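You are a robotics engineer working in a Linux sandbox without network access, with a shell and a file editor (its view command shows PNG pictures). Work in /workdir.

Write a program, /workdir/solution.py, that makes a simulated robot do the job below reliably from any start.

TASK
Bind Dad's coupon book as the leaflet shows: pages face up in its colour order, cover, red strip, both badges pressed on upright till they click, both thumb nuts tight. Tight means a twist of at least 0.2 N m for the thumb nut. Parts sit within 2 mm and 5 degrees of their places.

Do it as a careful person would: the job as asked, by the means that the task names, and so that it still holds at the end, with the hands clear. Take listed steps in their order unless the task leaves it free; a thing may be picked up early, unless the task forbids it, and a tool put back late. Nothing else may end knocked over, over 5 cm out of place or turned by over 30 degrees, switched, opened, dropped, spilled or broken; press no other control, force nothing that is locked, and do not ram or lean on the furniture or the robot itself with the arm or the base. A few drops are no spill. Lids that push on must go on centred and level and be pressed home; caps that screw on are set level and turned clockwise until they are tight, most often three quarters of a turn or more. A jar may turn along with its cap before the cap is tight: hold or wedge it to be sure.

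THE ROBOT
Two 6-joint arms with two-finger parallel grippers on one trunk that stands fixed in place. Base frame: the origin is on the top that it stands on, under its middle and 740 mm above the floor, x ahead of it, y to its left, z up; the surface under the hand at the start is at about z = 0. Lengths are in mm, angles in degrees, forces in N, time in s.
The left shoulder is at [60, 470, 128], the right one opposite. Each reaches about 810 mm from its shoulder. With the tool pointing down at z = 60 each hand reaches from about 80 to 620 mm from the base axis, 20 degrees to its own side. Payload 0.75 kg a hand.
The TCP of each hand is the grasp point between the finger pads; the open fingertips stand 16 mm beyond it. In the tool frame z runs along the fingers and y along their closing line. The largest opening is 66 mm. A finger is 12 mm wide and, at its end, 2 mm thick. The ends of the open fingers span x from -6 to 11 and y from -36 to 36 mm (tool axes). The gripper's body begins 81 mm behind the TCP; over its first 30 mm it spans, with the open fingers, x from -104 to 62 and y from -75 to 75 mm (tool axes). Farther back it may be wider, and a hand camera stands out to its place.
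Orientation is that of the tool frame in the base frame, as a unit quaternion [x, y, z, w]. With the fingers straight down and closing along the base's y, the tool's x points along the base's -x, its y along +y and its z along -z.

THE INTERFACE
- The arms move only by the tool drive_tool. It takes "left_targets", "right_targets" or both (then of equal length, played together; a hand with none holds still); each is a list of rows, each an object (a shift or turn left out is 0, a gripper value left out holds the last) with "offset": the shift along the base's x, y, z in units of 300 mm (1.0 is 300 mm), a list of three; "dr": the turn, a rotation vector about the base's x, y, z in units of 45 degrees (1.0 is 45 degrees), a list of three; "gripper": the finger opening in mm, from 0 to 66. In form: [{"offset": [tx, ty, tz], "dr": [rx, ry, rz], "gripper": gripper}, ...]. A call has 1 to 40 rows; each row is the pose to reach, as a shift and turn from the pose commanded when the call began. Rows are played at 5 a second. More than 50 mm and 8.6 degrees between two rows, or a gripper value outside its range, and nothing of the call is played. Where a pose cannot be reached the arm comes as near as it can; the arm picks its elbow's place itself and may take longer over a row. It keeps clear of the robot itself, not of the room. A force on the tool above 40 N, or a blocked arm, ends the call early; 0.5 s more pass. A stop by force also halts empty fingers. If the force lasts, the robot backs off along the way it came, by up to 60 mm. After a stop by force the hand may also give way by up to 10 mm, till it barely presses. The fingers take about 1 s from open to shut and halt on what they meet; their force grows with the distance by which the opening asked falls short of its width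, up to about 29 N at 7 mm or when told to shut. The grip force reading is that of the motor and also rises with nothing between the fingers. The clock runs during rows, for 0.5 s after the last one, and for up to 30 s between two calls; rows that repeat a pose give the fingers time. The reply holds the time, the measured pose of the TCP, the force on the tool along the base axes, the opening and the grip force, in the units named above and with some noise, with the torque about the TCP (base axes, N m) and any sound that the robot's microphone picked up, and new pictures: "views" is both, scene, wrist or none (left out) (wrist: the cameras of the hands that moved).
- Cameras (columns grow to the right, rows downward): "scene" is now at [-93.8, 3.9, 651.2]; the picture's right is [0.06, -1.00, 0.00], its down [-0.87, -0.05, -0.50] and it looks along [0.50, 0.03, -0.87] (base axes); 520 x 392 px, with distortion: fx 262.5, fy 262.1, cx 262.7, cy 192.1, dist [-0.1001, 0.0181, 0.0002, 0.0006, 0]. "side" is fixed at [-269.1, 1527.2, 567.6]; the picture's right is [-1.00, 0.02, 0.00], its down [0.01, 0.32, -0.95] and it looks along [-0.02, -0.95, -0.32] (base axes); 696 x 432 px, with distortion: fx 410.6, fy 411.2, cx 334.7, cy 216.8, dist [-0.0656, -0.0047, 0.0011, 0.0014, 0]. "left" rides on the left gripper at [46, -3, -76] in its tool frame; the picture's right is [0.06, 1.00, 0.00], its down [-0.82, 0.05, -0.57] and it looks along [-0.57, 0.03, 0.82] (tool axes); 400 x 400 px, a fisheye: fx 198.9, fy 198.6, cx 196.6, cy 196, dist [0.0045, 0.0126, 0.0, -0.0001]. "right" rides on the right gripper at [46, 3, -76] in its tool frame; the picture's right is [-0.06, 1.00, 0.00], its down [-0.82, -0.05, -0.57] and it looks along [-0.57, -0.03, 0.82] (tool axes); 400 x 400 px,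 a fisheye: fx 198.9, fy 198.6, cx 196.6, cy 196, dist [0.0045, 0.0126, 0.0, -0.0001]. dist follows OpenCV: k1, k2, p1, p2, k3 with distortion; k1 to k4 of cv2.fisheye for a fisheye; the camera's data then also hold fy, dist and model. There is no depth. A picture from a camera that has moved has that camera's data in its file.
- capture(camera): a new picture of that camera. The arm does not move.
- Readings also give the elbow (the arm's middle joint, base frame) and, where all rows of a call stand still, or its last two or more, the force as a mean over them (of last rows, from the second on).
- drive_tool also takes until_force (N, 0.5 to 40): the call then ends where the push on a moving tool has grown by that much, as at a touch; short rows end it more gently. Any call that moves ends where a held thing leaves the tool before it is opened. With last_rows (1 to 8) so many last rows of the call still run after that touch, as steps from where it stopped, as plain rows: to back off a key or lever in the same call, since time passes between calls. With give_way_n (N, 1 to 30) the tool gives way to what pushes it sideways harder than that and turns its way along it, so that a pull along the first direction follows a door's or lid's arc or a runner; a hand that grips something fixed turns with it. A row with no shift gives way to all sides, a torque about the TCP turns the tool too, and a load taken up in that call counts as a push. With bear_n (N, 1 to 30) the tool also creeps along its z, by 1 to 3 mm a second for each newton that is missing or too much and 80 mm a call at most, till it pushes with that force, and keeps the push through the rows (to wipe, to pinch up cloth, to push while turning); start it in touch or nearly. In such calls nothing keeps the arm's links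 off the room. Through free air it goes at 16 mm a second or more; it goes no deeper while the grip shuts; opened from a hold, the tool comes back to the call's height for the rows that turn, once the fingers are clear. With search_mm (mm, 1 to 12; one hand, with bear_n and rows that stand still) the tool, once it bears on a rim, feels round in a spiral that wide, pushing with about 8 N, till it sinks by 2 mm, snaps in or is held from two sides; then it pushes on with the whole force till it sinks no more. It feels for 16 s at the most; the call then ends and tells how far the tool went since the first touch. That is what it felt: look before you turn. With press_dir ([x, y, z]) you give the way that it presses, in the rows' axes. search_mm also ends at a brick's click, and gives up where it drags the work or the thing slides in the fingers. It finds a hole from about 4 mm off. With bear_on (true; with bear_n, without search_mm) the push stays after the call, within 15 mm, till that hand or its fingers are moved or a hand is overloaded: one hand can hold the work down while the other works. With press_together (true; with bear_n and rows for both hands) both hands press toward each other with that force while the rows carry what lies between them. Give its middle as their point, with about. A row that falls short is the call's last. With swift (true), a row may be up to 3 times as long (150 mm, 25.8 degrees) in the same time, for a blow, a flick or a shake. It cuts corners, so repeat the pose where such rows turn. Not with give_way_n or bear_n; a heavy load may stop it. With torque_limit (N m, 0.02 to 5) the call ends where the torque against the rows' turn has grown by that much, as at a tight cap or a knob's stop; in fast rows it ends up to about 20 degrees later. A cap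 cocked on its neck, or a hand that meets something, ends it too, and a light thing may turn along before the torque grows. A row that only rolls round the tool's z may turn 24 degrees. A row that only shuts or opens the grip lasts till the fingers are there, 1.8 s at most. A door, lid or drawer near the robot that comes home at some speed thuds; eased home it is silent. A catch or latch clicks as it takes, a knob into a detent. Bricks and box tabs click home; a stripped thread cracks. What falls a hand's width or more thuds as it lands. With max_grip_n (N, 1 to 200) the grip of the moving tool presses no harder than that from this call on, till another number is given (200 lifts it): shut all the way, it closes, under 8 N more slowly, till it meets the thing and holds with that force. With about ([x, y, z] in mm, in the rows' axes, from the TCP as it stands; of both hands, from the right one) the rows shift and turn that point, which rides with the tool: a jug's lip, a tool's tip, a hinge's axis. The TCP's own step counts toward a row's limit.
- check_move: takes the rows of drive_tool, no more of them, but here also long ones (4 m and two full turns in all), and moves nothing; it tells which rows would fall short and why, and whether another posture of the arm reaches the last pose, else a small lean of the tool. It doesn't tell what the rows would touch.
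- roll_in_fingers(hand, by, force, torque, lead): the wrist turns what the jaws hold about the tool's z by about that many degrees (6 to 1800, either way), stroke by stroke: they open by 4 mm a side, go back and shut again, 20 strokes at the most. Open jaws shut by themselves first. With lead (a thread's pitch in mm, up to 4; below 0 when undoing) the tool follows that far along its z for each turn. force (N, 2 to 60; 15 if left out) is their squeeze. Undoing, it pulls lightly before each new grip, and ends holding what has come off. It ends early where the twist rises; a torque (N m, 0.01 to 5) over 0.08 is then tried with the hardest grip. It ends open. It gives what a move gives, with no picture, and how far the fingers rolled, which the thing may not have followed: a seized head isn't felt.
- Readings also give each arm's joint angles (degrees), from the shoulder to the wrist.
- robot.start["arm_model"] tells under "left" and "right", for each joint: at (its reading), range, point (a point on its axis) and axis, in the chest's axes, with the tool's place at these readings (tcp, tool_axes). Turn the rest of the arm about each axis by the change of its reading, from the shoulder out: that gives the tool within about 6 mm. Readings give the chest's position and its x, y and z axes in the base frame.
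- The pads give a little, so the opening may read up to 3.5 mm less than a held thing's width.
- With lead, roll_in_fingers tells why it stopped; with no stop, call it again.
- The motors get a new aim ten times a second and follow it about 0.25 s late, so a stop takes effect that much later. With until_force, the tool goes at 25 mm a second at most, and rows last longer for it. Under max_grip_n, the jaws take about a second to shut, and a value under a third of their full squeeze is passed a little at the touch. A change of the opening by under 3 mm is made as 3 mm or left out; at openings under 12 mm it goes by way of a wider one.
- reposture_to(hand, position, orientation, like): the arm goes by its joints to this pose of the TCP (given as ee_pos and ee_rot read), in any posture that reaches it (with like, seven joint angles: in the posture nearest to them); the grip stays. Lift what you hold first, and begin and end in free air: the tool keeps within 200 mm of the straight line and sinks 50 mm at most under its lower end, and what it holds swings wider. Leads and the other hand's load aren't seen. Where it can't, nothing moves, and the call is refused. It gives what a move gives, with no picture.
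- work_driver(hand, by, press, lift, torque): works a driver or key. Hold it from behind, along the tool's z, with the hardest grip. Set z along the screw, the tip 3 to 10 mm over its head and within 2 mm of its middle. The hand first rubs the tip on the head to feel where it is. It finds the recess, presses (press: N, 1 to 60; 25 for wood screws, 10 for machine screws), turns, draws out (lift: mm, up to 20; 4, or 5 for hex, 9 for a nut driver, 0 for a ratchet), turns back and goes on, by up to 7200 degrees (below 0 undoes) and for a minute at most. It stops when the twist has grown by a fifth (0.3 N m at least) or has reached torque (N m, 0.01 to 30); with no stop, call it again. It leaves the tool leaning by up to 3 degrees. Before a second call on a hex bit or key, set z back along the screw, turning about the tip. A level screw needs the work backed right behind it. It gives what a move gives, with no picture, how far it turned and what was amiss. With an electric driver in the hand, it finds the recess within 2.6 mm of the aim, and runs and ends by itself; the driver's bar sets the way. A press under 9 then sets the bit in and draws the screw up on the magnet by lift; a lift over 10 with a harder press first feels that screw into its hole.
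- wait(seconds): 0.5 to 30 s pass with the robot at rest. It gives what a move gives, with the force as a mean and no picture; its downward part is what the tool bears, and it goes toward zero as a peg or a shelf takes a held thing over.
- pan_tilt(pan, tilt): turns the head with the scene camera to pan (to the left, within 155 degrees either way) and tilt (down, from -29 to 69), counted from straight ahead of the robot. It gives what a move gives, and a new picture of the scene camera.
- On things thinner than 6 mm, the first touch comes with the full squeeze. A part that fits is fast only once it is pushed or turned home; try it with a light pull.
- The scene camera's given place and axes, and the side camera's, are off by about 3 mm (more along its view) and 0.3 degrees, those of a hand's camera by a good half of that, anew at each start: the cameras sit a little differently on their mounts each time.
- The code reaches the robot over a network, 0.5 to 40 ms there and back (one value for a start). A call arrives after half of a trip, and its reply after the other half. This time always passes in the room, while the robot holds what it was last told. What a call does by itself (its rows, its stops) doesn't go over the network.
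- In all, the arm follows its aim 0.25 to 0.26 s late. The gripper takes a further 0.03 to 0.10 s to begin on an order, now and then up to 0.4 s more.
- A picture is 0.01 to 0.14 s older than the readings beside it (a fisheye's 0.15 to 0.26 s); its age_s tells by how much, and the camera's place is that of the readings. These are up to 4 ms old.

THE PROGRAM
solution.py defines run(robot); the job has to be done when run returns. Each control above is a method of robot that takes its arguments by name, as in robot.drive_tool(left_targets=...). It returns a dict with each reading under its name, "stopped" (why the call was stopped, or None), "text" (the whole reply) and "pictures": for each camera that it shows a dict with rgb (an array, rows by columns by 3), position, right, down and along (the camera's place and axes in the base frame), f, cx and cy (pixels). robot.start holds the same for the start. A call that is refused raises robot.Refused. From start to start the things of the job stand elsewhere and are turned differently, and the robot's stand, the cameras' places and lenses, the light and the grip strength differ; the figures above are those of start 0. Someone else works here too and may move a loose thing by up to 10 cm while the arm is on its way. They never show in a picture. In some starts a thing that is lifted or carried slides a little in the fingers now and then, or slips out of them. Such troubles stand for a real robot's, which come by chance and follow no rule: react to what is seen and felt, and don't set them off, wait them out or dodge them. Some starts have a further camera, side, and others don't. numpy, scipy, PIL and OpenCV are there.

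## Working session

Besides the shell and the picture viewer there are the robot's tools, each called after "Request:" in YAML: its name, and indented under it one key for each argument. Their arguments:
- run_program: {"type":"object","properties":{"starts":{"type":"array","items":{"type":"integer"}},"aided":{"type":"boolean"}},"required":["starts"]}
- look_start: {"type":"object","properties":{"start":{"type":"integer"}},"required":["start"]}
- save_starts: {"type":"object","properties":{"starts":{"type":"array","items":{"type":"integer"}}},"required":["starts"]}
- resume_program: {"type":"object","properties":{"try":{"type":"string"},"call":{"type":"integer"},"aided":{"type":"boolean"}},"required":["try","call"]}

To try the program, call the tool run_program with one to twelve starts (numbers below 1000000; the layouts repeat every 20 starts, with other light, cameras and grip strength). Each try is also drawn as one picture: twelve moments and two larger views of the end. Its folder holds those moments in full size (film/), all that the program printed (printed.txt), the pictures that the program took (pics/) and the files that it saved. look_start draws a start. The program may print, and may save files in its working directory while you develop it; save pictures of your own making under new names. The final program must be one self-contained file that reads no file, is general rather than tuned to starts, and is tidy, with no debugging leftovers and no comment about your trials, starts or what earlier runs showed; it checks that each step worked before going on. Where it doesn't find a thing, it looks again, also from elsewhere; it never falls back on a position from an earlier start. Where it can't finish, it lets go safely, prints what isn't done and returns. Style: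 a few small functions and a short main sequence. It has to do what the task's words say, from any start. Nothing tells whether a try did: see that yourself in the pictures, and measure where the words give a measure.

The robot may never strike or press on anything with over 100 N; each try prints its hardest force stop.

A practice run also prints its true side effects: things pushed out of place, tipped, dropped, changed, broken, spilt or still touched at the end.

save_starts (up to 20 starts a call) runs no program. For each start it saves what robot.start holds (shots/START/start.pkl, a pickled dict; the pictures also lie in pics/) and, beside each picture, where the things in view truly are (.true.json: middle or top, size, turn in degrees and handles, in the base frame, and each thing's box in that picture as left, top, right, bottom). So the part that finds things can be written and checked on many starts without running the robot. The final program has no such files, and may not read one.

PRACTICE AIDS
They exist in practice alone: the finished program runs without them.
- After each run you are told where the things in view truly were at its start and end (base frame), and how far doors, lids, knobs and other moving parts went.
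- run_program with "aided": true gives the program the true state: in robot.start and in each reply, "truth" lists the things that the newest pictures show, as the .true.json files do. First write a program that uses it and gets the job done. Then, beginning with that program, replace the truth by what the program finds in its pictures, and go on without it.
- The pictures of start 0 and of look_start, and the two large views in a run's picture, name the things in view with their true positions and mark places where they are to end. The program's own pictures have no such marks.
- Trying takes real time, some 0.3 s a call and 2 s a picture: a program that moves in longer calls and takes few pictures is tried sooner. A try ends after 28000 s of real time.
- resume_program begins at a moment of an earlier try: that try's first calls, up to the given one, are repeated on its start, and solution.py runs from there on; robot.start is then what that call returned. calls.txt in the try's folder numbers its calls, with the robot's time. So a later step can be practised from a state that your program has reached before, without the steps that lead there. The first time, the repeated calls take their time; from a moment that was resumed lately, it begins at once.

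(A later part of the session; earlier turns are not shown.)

```bash
cd /workdir; cat src/p2.py; cat dev/hook.py dev/ed.py dev/resume.py dev/tr.py
```

```text
# ------------------------------------------------------------------ vision

# log(red / green), log(blue / green) and log(brightness) of things, plain and with sheen
COLOURS = {
    "red": [(1.05, 0.03, 4.2), (0.84, 0, 4.4), (0.5, 0.05, 4.85)],
    "orange": [(0.47, -0.78, 4.6), (0.42, -0.58, 4.95)],
    "yellow": [(0.11, -0.95, 4.7), (0.1, -0.58, 5.2)],
    "green": [(-0.55, -0.6, 4.5), (-0.36, -0.38, 4.9)],
    "blue": [(-0.62, 0.4, 4.8), (-0.4, 0.33, 5.1)],
    "white": [(-0.02, 0.06, 4.9), (-0.02, 0.06, 5.25)],
    "black": [(-0.02, 0.08, 3.8), (0, 0.1, 4.3)],
    "brass": [(0.23, -0.82, 4.1), (0.17, -0.77, 4.9)],
    "mat": [(-0.25, -0.07, 4.35), (-0.18, -0.05, 4.85)],
    "wood": [(0.12, -0.22, 4.2), (0.08, -0.14, 4.9), (0.25, -0.36, 4.7)],
}
LOOK_ALIKES = {"brass": ["yellow", "orange"], "yellow": ["brass"], "orange": ["brass"], "black": ["white"]}


def likeness(rgb, colour):
    """From 1 where pixels clearly have this colour to -1 where they clearly have another."""
    log = np.log(np.maximum(rgb, 0) + 10)
    tone = np.stack([log[..., 0] - log[..., 1], log[..., 2] - log[..., 1], log.mean(-1)], -1)
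    own, other = (np.min([norm((tone - sample) * (1, 1, 0.3), axis=-1)
                          for name in names for sample in COLOURS[name]], 0)
                  for names in ([colour], set(COLOURS) - {colour, *LOOK_ALIKES.get(colour, [])}))
    return np.clip(3 * (other - own) / (other + own), -1, 1)


@dataclass
class View:
    """A picture, the pose of its camera, and which of its pixels show the room."""
    picture: dict
    camera: np.ndarray
    clear: np.ndarray
    joints: np.ndarray = None

    def pixels(self, points):
        return project(self.picture, carry(inv(self.camera), points))

    def sample(self, pixels):
        u, v = np.moveaxis(pixels.astype(np.float32), -1, 0)
        return (cv2.remap(self.picture["rgb"].astype(np.float32), u, v, cv2.INTER_CUBIC),
                cv2.remap(self.clear, u, v, cv2.INTER_NEAREST))

    def hide(self, corners):
        cv2.fillConvexPoly(self.clear, cv2.convexHull(self.pixels(corners).round().astype(np.int32)), 0)


def project(picture, points):
    """Pixels of points that are given in the camera's frame."""
    off_axis, k = norm(points[..., :2], axis=-1, keepdims=True) + 1e-9, picture["dist"]
    r = np.arctan2(off_axis, points[..., 2:])
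    if picture["model"] != "fisheye":
        r = np.tan(r)
    bent = points[..., :2] / off_axis * (r + k[0] * r ** 3 + k[1] * r ** 5)
    return bent * (picture["f"], picture["fy"]) + (picture["cx"], picture["cy"])


def camera_of(picture):
    axes = np.array([picture["right"], picture["down"], picture["along"]]).T
    return pose([*picture["position"], *Rotation.from_matrix(axes).as_rotvec(degrees=True)])


def grid(reach, step):
    """Points that cover a square or rectangle round the origin, as rows and columns."""
    x, y = np.meshgrid(*(np.arange(-n, n + 1) * step for n in np.broadcast_to(reach, 2) // step))
    return np.stack([x, y, 0 * x], -1)


def stencil(polygon, yaw, reach, step):
    """How much of each cell of a grid a turned polygon covers."""
    cells = 2 * (reach // step) + 1
    fine = np.zeros((cells * 5,) * 2, np.float32)
    corners = polygon @ at(yaw=yaw)[:2, :2].T * 5 / step + len(fine) // 2
    cv2.fillPoly(fine, [corners.round().astype(np.int32)], 1)
    return cv2.resize(fine, (cells, cells), interpolation=cv2.INTER_AREA)


def spot(view, part, near, reach):
    """The score (1 at best) and rough pose of what looks most like the part near a pose."""
    step, half = (1, 18) if part.small else (2, 90)
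    points, inner = grid(np.add(reach, half), step), slice(half // step, -half // step)
    rgb, clear = view.sample(view.pixels(carry(near, points)))
    colour = (likeness(rgb, part.colour) * clear).astype(np.float32)
    if part.small:
        shade = (np.log(rgb[10:-10, 10:-10].clip(0) + 10) @ part.tint).astype(np.float32)
    matches = []
    for yaw in np.arange(-part.symmetry / 2, part.symmetry / 2, 12 if part.small else 3):
        inside = stencil(part.outline, yaw, half, step)
        outside = cv2.dilate(inside, np.ones((7, 7))) - inside
        scores = cv2.matchTemplate(colour, inside / inside.sum() - outside / outside.sum(), cv2.TM_CCORR) / 2
        if part.small:
            mark = stencil(part.mark, yaw, half - 10, step)
            shape = cv2.matchTemplate(shade, mark, cv2.TM_CCOEFF_NORMED)
            strength = cv2.matchTemplate(shade, mark, cv2.TM_CCOEFF) / mark.sum()
            scores = (scores + np.minimum(shape, 6 * strength) * clear[inner, inner]) / 2
        _, score, _, (column, row) = cv2.minMaxLoc(scores)
        matches.append((score, *points[inner, inner][row, column], yaw))
    score, *where = max(matches)
    return score, near @ at(*where)


def rim(polygon):
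    """Points along a polygon, equally many on each side, and its outward direction at each."""
    points, outward, count = [], [], 120 // len(polygon)
    for start, side in zip(polygon, np.roll(polygon, -1, 0) - polygon):
        shares = np.linspace(0, 1, min(count, int(norm(side) / 2) + 1) + 2)[1:-1]
        points += [(*(start + side * share), 0) for share in shares]
        outward += [(side[1], -side[0], 0)] * len(shares)
    return np.array(points), unit(np.array(outward))


class Edges:
    """Where the edges of a thing truly run, looked for across the expected ones by reach pixels.

    A good edge is sharp, is no thin printed line, and is where the thing's colour ends.
    """

    def __init__(self, view, place, points, outward, colour, reach):
        pixels = view.pixels(carry(place, points))
        along = unit(view.pixels(carry(place, points + np.cross(outward, (0, 0, 0.1)))) - pixels)
        across, steps = along[:, ::-1] * (1, -1), np.arange(-reach - 5, reach + 5, 0.25)
        path = pixels[:, None] + across[:, None] * steps[:, None]
        rgb, clear = zip(*(view.sample(path + along[:, None] * side) for side in (-1, 0, 1)))
        rgb, clear = np.mean(rgb, 0), np.all(clear, 0)
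        sharp = norm(fall(rgb, 3, 3), axis=2)
        lasting = np.minimum(norm(fall(rgb, 10, 10), axis=2), norm(fall(rgb, 5, 8 + reach), axis=2))
        like = likeness(rgb, colour)
        merit = (np.tanh(np.minimum(sharp, lasting) / 30)
                 + 0.4 * np.minimum(fall(like, 5, 5), fall(like, 5, 8 + reach)))
        before, after = np.roll(sharp, 1, 1), np.roll(sharp, -1, 1)
        peaks = (sharp > np.maximum(before, after)) & (merit > 0.3) & (abs(steps) <= reach) & clear
        exact = np.where(peaks, steps + (after - before) / (2 * sharp - before - after).clip(1e-6) / 8, 100)
        found = exact[np.arange(len(points)), (100 * peaks + merit - 0.7 * (steps / reach) ** 2).argmax(1)]
        shown = clear[:, abs(steps) <= 3].all(1)
        self.view, self.points, self.across = view, points[shown], across[shown]
        self.pixels = (pixels + across * found[:, None])[shown]

    def misses(self, place):
        """By how many pixels the edges of the thing at this place miss those that were found."""
        return ((self.view.pixels(carry(place, self.points)) - self.pixels) * self.across).sum(1)


def fall(rows, behind, ahead):
    return np.roll(rows, behind, 1) - np.roll(rows, -ahead, 1)


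def trace(view, part, place, reach):
    """The part's edges that show crisply: its mark, and its rim where the side below is hidden."""
    points, outward = rim(part.outline)
    far = (((inv(place) @ view.camera)[:3, 3] - points) * outward).sum(1) < 0
    edges = [(points[far], outward[far])] + ([rim(part.mark[::-1])] if part.small else [])
    return Edges(view, place, *np.concatenate(edges, 1), part.colour, reach)


def refine(view, part, guess, spread):
    """Fit the part's edges to the picture. Gives the share of them that fit, and the pose."""
    fits = []
    for reaches in (4, 3, 2), (12, 8, 4, 2):
        change = np.zeros(6)
        for reach in reaches:
            edges = trace(view, part, guess @ pose(change), reach)
            change = adjust(lambda six: edges.misses(guess @ pose(six)),
                            change, spread, (reach / 2, reach / 4, reach / 6))
        place = guess @ pose(change)
        fits.append(((abs(edges.misses(place)) < 1).sum() / max(len(edges.points), 30), place))
    return max(fits, key=lambda fit: fit[0])




import pickle, traceback
np.set_printoptions(precision=2, suppress=True, linewidth=200)
LOG = []; NOTES = []; CHECK = {}; KNOWN = ['', 'clock', 'chest position', 'chest axes', 'head pan, tilt', 'truth', 'pictures', 'text', 'stopped', 'stops so far']
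def note(*a):
    NOTES.append(' '.join(str(x) for x in [len(LOG), *[gap(x, np.eye(4)) if getattr(x, "shape", 0) == (4, 4) else round(float(x), 2) if isinstance(x, (float, np.floating)) else x for x in a]]))
_print = print
def print(*a): note('PRINT', *a); _print(*[str(x)[:110] for x in a])
def checkpoint(arms, book):
    L = lambda a: None if a is None else np.round(a, 6).tolist()
    CHECK[len(book.bound)] = dict(call=len(LOG), bound=len(book.bound), site=L(book.site), places=[L(p.place) for p in book.bound + book.loose],
        arms=[{k: L(getattr(a, k)) for k in ('errors', 'mount', 'drag', 'lead', 'goal', 'aim')} for a in arms])
    note('CHECKPOINT', len(book.bound))
FITS = []; _refine = refine
def refine(view, part, guess, spread):
    out = _refine(view, part, guess, spread)
    FITS.append((len(LOG), dict(picture=view.picture, camera=view.camera.copy(), clear=np.packbits(view.clear), joints=view.joints), part.name, guess, spread, out)); return out
class Spy:
    def __init__(s, robot): s.robot, s.start, s.Refused = robot, robot.start, robot.Refused
    def __getattr__(s, name):
        def call(**kw):
            r = getattr(s.robot, name)(**kw); LOG.append((name, kw, r))
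            if r['stopped']: note('STOPPED', r['stopped'])
            for l in r['text'].split('\n'):
                if l.split(':')[0] not in KNOWN and not l.startswith(('left_', 'right_', 'stopped')) and 'picture' not in l and 'joints allow' not in l: note('TEXT', l[:300])
            return r
        return call
_run = run
def run(robot):
    try: _run(Spy(robot))
    except Exception: note(traceback.format_exc()); _print(traceback.format_exc()[-400:])
    finally:
        pickle.dump((robot.start, LOG, FITS), open('log.pkl', 'wb')); pickle.dump(CHECK, open('check.pkl', 'wb')); open('notes.txt', 'w').write('\n'.join(NOTES) + '\n')
import re
def sub(p,*pairs):
    p='/workdir/src/'+p+'.py'; s=open(p).read()
    for a,b in zip(pairs[::2],pairs[1::2]):
        assert s.count(a)==1,(p,a,s.count(a)); s=s.replace(a,b)
    open(p,'w').write(s)
def put(p,name,text):
    "replace a def (top level or method) by text"
    p='/workdir/src/'+p+'.py'; s=open(p).read()
    m=re.search(r'^( *)def '+name+r'\(.*?\n(?=\n+(?!\1 )(?: *\S|\Z)|\Z)',s,re.S|re.M); assert m,name
    open(p,'w').write(s[:m.start()]+text.strip('\n')+'\n'+s[m.end():] if text else s[:m.start()]+s[m.end():].lstrip('\n'))
# resume.py RUN K [extra]: build a solution.py that goes on from checkpoint K of RUN; prints the call number
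import sys,pickle,subprocess
run,k=sys.argv[1],int(sys.argv[2]); c=pickle.load(open(f'runs/{run}/check.pkl','rb'))[k]
subprocess.run(['dev/build.sh',*sys.argv[3:],'dev/hook.py'])
total=int(open(f'runs/{run}/calls.txt').read().split('\n')[-2].split()[0]); own=len(pickle.load(open(f'runs/{run}/log.pkl','rb'))[1])
s=open('solution.py').read()
s=s.replace('''        survey(arms, loose)
        book = Book(loose)
''','''        book = restore(arms, loose)
''').replace("                checkpoint(arms, book)\n","                if part in book.bound: continue\n                checkpoint(arms, book)\n")
s=s.replace("    try: _run(Spy","    for h in ('left', 'right'): robot.start['pictures'].setdefault(h, dict(right=[1,0,0], down=[0,1,0], along=[0,0,1], position=[0,0,0]))\n    try: _run(Spy")
s+=f'''
STATE = {c!r}
def restore(arms, loose):
    for a, d in zip(arms, STATE['arms']):
        for k, v in d.items(): setattr(a, k, np.array(v))
    for p, place in zip(loose, STATE['places']): p.place = np.array(place)
    book = Book(loose); book.site = np.array(STATE['site'])
    for _ in range(STATE['bound']): book.bound.append(loose.pop(0))
    return book
'''
open('solution.py','w').write(s); print('resume at call',total-own+c['call'])
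# tr.py RUN first last names...: truth and readings
import pickle,sys
S,L,M=pickle.load(open(f'runs/{sys.argv[1]}/log.pkl','rb'))
for i in range(int(sys.argv[2]),int(sys.argv[3])+1):
    n,kw,r=L[i-1]; h='left' if 'left_targets' in kw else 'right'
    print(i,r['clock'],r[h+'_ee_pos'],r[h+'_ft_force'],r[h+'_torque'][2],r[h+'_opening'],[(t['centre'],t['yaw'],t['tilt']) for t in r.get('truth',[]) if any(x in t['name'] for x in sys.argv[4:])])
```

```bash
cd /workdir; ls runs | tail -8; for r in 025_start5 025_start8 025_start9; do echo == $r; awk '/CHECKPOINT 9/{f=1} f' runs/$r/notes.txt | grep -v settle | grep -E "PROBE|PRESSED|gripped|held|cover|SEATED|TEXT|CHECK" | head -32 | cut -c1-170; done
```

```text
022_start3
023_start3
024_start5
024_start8
025_start10
025_start5
025_start8
025_start9
== 025_start5
367 CHECKPOINT 9
378  SEATED? star badge [-38.16 155.54 -26.38   0.     0.    97.96]
385  gripped star badge 21.1 [ 0.55 -0.55  4.44 -0.08  0.26  0.31]
386   held star badge 1.0 [ 0.57  0.2   4.41 -0.08  0.27  0.23]
389   held star badge 1.0 [ 0.57  0.24  4.46 -0.08  0.28  0.39]
389   cover 0.9 [ 0.02 -0.04 -0.13 -0.03  0.01  0.05]
399  PRESSED False [293.57 -25.16  44.22  -0.08  -0.83 -94.6 ]
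400 TEXT the left tool went since the first touch: [3.9, -8.9, -4.2]
403   held star badge 0.78 [ 0.59  0.19  6.6  -0.08  0.29 -0.16]
405   held star badge 0.84 [ 0.59  0.19  6.46 -0.08  0.3  -0.27]
== 025_start8
333 CHECKPOINT 9
342  SEATED? star badge [-77.86 218.27 -23.96   0.     0.    81.09]
349  gripped star badge 21.0 [ 1.67 -0.86  7.22 -0.06 -0.21  0.47]
350   held star badge 0.97 [ 2.02  0.42  7.26 -0.06 -0.2   0.03]
353   held star badge 0.95 [ 2.02  0.4   7.21 -0.06 -0.19  0.03]
353   cover 0.99 [-0.02  1.28  0.15 -0.01 -0.01 -0.53]
360  PRESSED False [292.76   6.09  41.26  -0.3   -0.83 -89.16]
361 TEXT the left tool went since the first touch: [-6.3, 5.9, -3.8]
364   held star badge 0.86 [ 2.02  0.41  7.32 -0.05 -0.19  0.11]
364   cover 0.99 [-0.99 -2.62  0.36  0.05 -0.06  2.78]
377  PRESSED False [282.4   18.71  40.15   0.03  -0.57 -84.53]
378 TEXT the left tool went since the first touch: [0.1, -0.3, 0.1]
381   held star badge 0.81 [ 2.01  0.45  7.91 -0.05 -0.2   0.46]
383   held star badge 0.78 [ 2.01  0.46  7.96 -0.06 -0.21  1.  ]
394  SEATED? star badge [-63.26 190.55 -25.25   0.     0.    76.22]
402  gripped star badge 21.0 [-1.4   2.66  6.25 -0.07  0.16  0.18]
403   held star badge 0.97 [-1.12  0.5   6.33 -0.07  0.16 -0.48]
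406   held star badge 0.95 [-1.12  0.5   6.33 -0.07  0.17  0.1 ]
408   held star badge 0.97 [-1.12  0.49  6.3  -0.07  0.18 -0.32]
419  SEATED? star badge [-59.71 178.   -24.39   0.     0.    76.57]
427  gripped star badge 21.0 [-2.11  3.23  6.77  0.04  0.32  0.08]
428   held star badge 1.0 [-2.1   0.42  6.84  0.04  0.33  0.06]
431   held star badge 0.58 [-2.1   0.46  6.68  0.04  0.34  6.48]
433   held star badge 0.91 [-2.12  0.54  3.61  0.05  0.35 10.98]
444  SEATED? star badge [-56.53 167.51 -25.94   0.     0.    79.67]
462  SEATED? star badge [-56.99 152.26 -23.29   0.     0.    88.29]
468  gripped star badge 0.0 [ 0.65 -0.1  -1.26  0.3   0.49  0.54]
== 025_start9
453 CHECKPOINT 9
462  SEATED? star badge [-36.52 204.33 -23.41   0.     0.    92.41]
468  gripped star badge 21.0 [ 1.1  -2.02  4.41 -0.    0.36  0.62]
469   held star badge 1.0 [ 1.22  0.03  4.52 -0.    0.36  0.46]
472   held star badge 0.95 [1.22 0.13 4.38 0.   0.37 0.53]
472   cover 1.0 [-0.34 -0.99  0.29  0.05 -0.04  0.63]
481 TEXT heard: snap
482  PRESSED True [291.58  18.29  37.91   0.08  -0.34 -93.7 ]
488  SEATED? star badge [-0.01 -0.2   0.02  0.    0.    0.07]
488 CHECKPOINT 10
497  SEATED? heart badge [ 269.6  -190.96  -23.35    0.      0.     92.63]
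504  gripped heart badge 21.0 [ 1.13 -1.2   5.08 -0.19  0.02 -0.9 ]
505   held heart badge 0.93 [ 1.03  0.04  5.08 -0.19  0.03 -0.83]
508   held heart badge 0.93 [ 1.03  0.03  5.07 -0.18  0.03 -0.65]
508   cover 0.78 [ 0.36 -0.4   0.04  0.01  0.01 -0.17]
514 TEXT heard: snap
515  PRESSED True [184.42  27.13  40.79   0.22  -0.14 -91.79]
521  SEATED? heart badge [ 0.67  3.08 -1.03  0.    0.    0.8 ]
521 CHECKPOINT 11
525  SEATED? first thumb nut [-105.82 -242.03  -35.92   -0.     -0.   -178.54]
533  gripped first thumb nut 23.1 [ 0.81  0.02  9.07  0.08 -0.04 -1.01]
534   held first thumb nut 0.93 [ 1.42  0.16  9.44  0.08 -0.06 -1.13]
537   held first thumb nut 0.93 [ 1.43  0.18  9.23  0.08 -0.06 -1.1 ]
546   held first thumb nut 0.93 [ 1.42  0.16  9.44 -0.   -0.02  0.03]
546  PROBE first thumb nut [ 0.67  0.85 -1.53  0.54 -0.26 -0.16]
549   held first thumb nut 0.93 [ 1.42  0.18  9.22 -0.01 -0.03  0.05]
558   held first thumb nut 0.93 [ 1.41  0.18  9.43 -0.   -0.02 -0.03]
558  PROBE first thumb nut [ 0.68  0.43 -1.99  0.2  -0.36  0.02]
561   held first thumb nut 0.93 [ 1.41  0.16  9.34 -0.01 -0.02 -0.03]
566   held first thumb nut 0.9 [ 1.41  0.17  9.52 -0.   -0.02 -0.05]
566  PROBE first thumb nut [ 1.09 -0.97 -8.22  0.09 -0.25  0.09]
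576  SEATED? first thumb nut [-1.2   0.38  4.68  0.    0.   88.95]
```

```bash
cd /workdir; python3 dev/tr.py 025_start5 389 405 star cover | cut -c1-250; echo; python3 dev/tr.py 025_start8 353 364 star cover | cut -c1-250; echo;  python3 dev/tr.py 025_start9 478 484 star cover | cut -c1-250; python3 dev/tr.py 025_start9 511 517 heart cover | cut -c1-250; for c in 546 558 566; do python3 dev/tr.py 025_start9 $c $c nut board | cut -c1-280; done
```

```text
389 865.5 [231.8, -68.9, 70.3] [-5.8, 18.9, -0.5] 0.02 21.1 [([237.0, -64.0, 57.0], 175.0, 2), ([357.0, -381.0, 9.0], -90.0, 0)]
390 867.2 [289.5, -30.7, 58.5] [10.7, -20.6, -1.0] -0.02 21.1 [([294.0, -26.0, 46.0], 175.0, 1), ([357.0, -381.0, 9.0], -90.0, 0)]
391 868.2 [289.3, -30.7, 49.7] [1.6, -3.5, 1.3] -0.03 21.1 [([294.0, -26.0, 37.0], 175.0, 1), ([357.0, -381.0, 9.0], -90.0, 0)]
392 870.9 [288.4, -30.9, 53.2] [1.8, -3.3, 3.6] 0.0 21.1 [([293.0, -26.0, 40.0], 175.0, 1), ([357.0, -381.0, 9.0], -90.0, 0)]
393 873.7 [289.5, -28.7, 53.7] [-3.9, 9.3, 1.3] 0.0 21.1 [([294.0, -24.0, 41.0], 175.0, 1), ([357.0, -381.0, 9.0], -90.0, 0)]
394 876.4 [289.0, -29.8, 53.3] [2.0, -5.0, 2.9] 0.03 21.1 [([294.0, -25.0, 41.0], 175.0, 1), ([357.0, -381.0, 9.0], -90.0, 0)]
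395 879.2 [288.1, -29.6, 53.8] [-7.5, 14.3, -1.0] 0.05 21.1 [([293.0, -25.0, 41.0], 175.0, 1), ([357.0, -381.0, 9.0], -90.0, 0)]
396 881.9 [289.1, -30.5, 57.2] [1.0, -4.3, 3.3] 0.0 21.1 [([294.0, -26.0, 44.0], 175.0, 0), ([357.0, -381.0, 9.0], -90.0, 0)]
397 883.3 [289.4, -30.5, 50.0] [1.3, -0.9, 4.5] 0.03 21.1 [([294.0, -26.0, 37.0], 175.0, 0), ([357.0, -381.0, 9.0], -90.0, 0)]
398 885.2 [289.0, -30.0, 45.7] [-0.8, 0.7, 15.7] 0.01 21.1 [([294.0, -25.0, 33.0], 175.0, 0), ([357.0, -381.0, 9.0], -90.0, 0)]
399 886.7 [290.9, -32.5, 52.3] [-1.9, 2.8, -5.5] -0.01 21.1 [([296.0, -28.0, 39.0], 175.0, 1), ([357.0, -381.0, 9.0], -90.0, 0)]
400 904.6 [297.3, -46.0, 46.0] [-2.3, 1.4, 13.5] -0.07 21.1 [([302.0, -41.0, 34.0], 174.0, 7), ([357.0, -381.0, 9.0], -90.0, 0)]
401 906.2 [297.3, -40.6, 48.5] [-6.6, 13.5, -0.7] 0.0 21.1 [([302.0, -36.0, 36.0], 175.0, 8), ([357.0, -381.0, 9.0], -90.0, 0)]
402 908.1 [238.8, -77.0, 51.9] [-0.6, 1.6, 2.2] 0.0 21.1 [([244.0, -72.0, 40.0], 175.0, 9), ([357.0, -381.0, 9.0], -90.0, 0)]
403 908.9 [238.8, -77.0, 51.9] [-0.8, 1.7, 2.3] -0.06 21.1 [([244.0, -72.0, 40.0], 175.0, 9), ([357.0, -381.0, 9.0], -90.0, 0)]
404 913.4 [252.3, 122.8, 23.3] [0.0, 0.0, 16.8] 0.01 21.1 [([256.0, 127.0, 12.0], -87.0, 7), ([357.0, -381.0, 9.0], -90.0, 0)]
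405 914.1 [252.3, 122.7, 23.3] [-1.2, -0.5, 16.8] -0.05 21.1 [([256.0, 127.0, 12.0], -87.0, 7), ([357.0, -381.0, 9.0], -90.0, 0)]

353 770.5 [252.5, -25.8, 75.7] [-3.3, 7.7, 1.9] 0.05 21.0 [([247.0, -31.0, 62.0], -178.0, 1), ([355.0, -280.0, 9.0], -90.0, 0)]
354 772.2 [307.4, 20.7, 61.3] [9.1, -16.1, -1.5] 0.03 21.0 [([302.0, 16.0, 48.0], -178.0, 1), ([355.0, -280.0, 9.0], -90.0, 0)]
355 773.1 [307.5, 20.5, 53.3] [0.6, -0.9, 3.9] -0.01 21.0 [([303.0, 16.0, 40.0], -178.0, 0), ([355.0, -280.0, 9.0], -90.0, 0)]
356 775.8 [304.5, 20.1, 52.3] [-2.2, 2.7, 2.4] 0.02 21.0 [([299.0, 15.0, 39.0], -178.0, 1), ([355.0, -280.0, 9.0], -90.0, 0)]
357 778.5 [304.5, 20.3, 54.0] [0.2, -0.4, 3.9] 0.02 21.0 [([300.0, 15.0, 41.0], -178.0, 0), ([355.0, -280.0, 9.0], -90.0, 0)]
358 779.9 [304.2, 20.0, 47.7] [0.4, -2.4, 6.7] 0.06 21.0 [([299.0, 15.0, 34.0], -178.0, 0), ([355.0, -280.0, 9.0], -90.0, 0)]
359 781.8 [304.4, 20.3, 46.7] [1.7, -3.8, 20.5] 0.02 21.0 [([300.0, 16.0, 33.0], -178.0, 0), ([355.0, -280.0, 9.0], -90.0, 0)]
360 783.1 [306.2, 17.4, 50.9] [2.6, -6.0, -1.8] 0.03 21.0 [([301.0, 13.0, 38.0], -178.0, 1), ([355.0, -280.0, 9.0], -90.0, 0)]
361 800.8 [301.6, 20.7, 46.5] [6.7, -11.5, 11.5] 0.03 21.0 [([297.0, 15.0, 34.0], -177.0, 3), ([355.0, -280.0, 9.0], -90.0, 0)]
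362 802.3 [295.4, 28.0, 47.6] [-1.1, 4.4, -1.7] -0.05 21.0 [([291.0, 23.0, 34.0], -177.0, 1), ([355.0, -280.0, 9.0], -90.0, 0)]
363 804.5 [235.0, -19.7, 58.0] [-0.9, 1.2, 4.2] -0.02 21.0 [([229.0, -24.0, 44.0], -177.0, 1), ([355.0, -280.0, 9.0], -90.0, 0)]
364 805.2 [235.0, -19.7, 58.0] [-0.6, 2.5, 2.2] -0.02 21.0 [([229.0, -24.0, 44.0], -177.0, 1), ([355.0, -280.0, 9.0], -90.0, 0)]

478 1062.1 [298.7, 26.7, 54.6] [1.8, -4.0, 3.3] -0.02 21.0 [([296.0, 21.0, 42.0], 177.0, 0), ([355.0, -280.0, 9.0], -90.0, 0)]
479 1064.9 [297.7, 27.6, 54.3] [0.7, -2.8, 3.5] 0.05 21.0 [([295.0, 22.0, 42.0], 177.0, 0), ([355.0, -280.0, 9.0], -90.0, 0)]
480 1066.3 [297.7, 27.6, 49.3] [-0.9, 1.4, 7.2] 0.04 21.0 [([295.0, 22.0, 37.0], 177.0, 0), ([355.0, -280.0, 9.0], -90.0, 0)]
481 1068.3 [297.4, 28.1, 44.8] [0.0, 0.7, 21.4] 0.0 21.0 [([294.0, 23.0, 33.0], 177.0, 0), ([355.0, -280.0, 9.0], -90.0, 0)]
482 1069.6 [298.7, 25.9, 48.0] [-2.6, 2.2, -6.0] 0.01 21.0 [([296.0, 21.0, 36.0], 177.0, 1), ([355.0, -280.0, 9.0], -90.0, 0)]
483 1071.2 [299.7, 25.8, 47.9] [3.7, -6.9, -3.5] 0.06 32.1 [([296.0, 21.0, 33.0], 177.0, 0), ([355.0, -280.0, 9.0], -90.0, 0)]
484 1073.1 [299.3, 27.1, 75.0] [0.0, -0.6, -7.2] -0.02 32.1 [([296.0, 21.0, 33.0], 177.0, 0), ([355.0, -280.0, 9.0], -90.0, 0)]
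511 1136.5 [189.2, 27.0, 53.9] [0.2, 1.0, 3.5] -0.08 21.0 [([188.0, 27.0, 42.0], 177.0, 0), ([355.0, -280.0, 9.0], -90.0, 0)]
512 1139.3 [189.4, 25.3, 53.8] [-0.3, 1.8, 5.1] -0.07 21.0 [([188.0, 25.0, 42.0], 178.0, 1), ([355.0, -280.0, 9.0], -90.0, 0)]
513 1140.6 [189.5, 25.8, 46.7] [0.5, 2.2, 3.8] -0.03 21.0 [([188.0, 26.0, 35.0], 178.0, 1), ([355.0, -280.0, 9.0], -90.0, 0)]
514 1142.6 [189.5, 25.7, 44.1] [0.6, 2.4, 20.0] -0.08 21.0 [([188.0, 26.0, 33.0], 178.0, 1), ([355.0, -280.0, 9.0], -90.0, 0)]
515 1144.1 [189.6, 27.5, 48.7] [1.3, 5.7, -3.7] -0.05 21.0 [([188.0, 28.0, 37.0], 178.0, 1), ([355.0, -280.0, 9.0], -90.0, 0)]
516 1145.6 [190.1, 27.7, 48.7] [0.5, 3.9, -2.8] 0.0 32.1 [([189.0, 28.0, 33.0], 178.0, 0), ([355.0, -280.0, 9.0], -90.0, 0)]
517 1147.6 [190.1, 27.1, 73.2] [0.4, 0.3, -6.9] 0.02 32.1 [([189.0, 28.0, 33.0], 178.0, 0), ([355.0, -280.0, 9.0], -90.0, 0)]
546 1207.6 [286.0, -8.1, 64.0] [2.5, 6.2, 13.5] -0.04 23.1 [([236.0, 13.0, 23.0], 177.0, 0), ([242.0, 13.0, 29.0], 177.0, 0), ([286.0, -8.0, 54.0], 111.0, 1), ([350.0, -167.0, 13.0], -90.0, 0)]
558 1233.9 [286.4, -8.2, 63.5] [2.2, 4.2, 14.3] -0.07 23.1 [([236.0, 14.0, 23.0], 177.0, 0), ([242.0, 14.0, 29.0], 177.0, 0), ([286.0, -8.0, 53.0], 111.0, 1), ([350.0, -167.0, 13.0], -90.0, 0)]
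566 1249.3 [286.3, -9.2, 57.2] [1.8, 3.6, 4.0] -0.07 23.1 [([236.0, 14.0, 23.0], 177.0, 0), ([243.0, 14.0, 29.0], 178.0, 0), ([286.0, -9.0, 47.0], 112.0, 1), ([350.0, -167.0, 13.0], -90.0, 0)]
```

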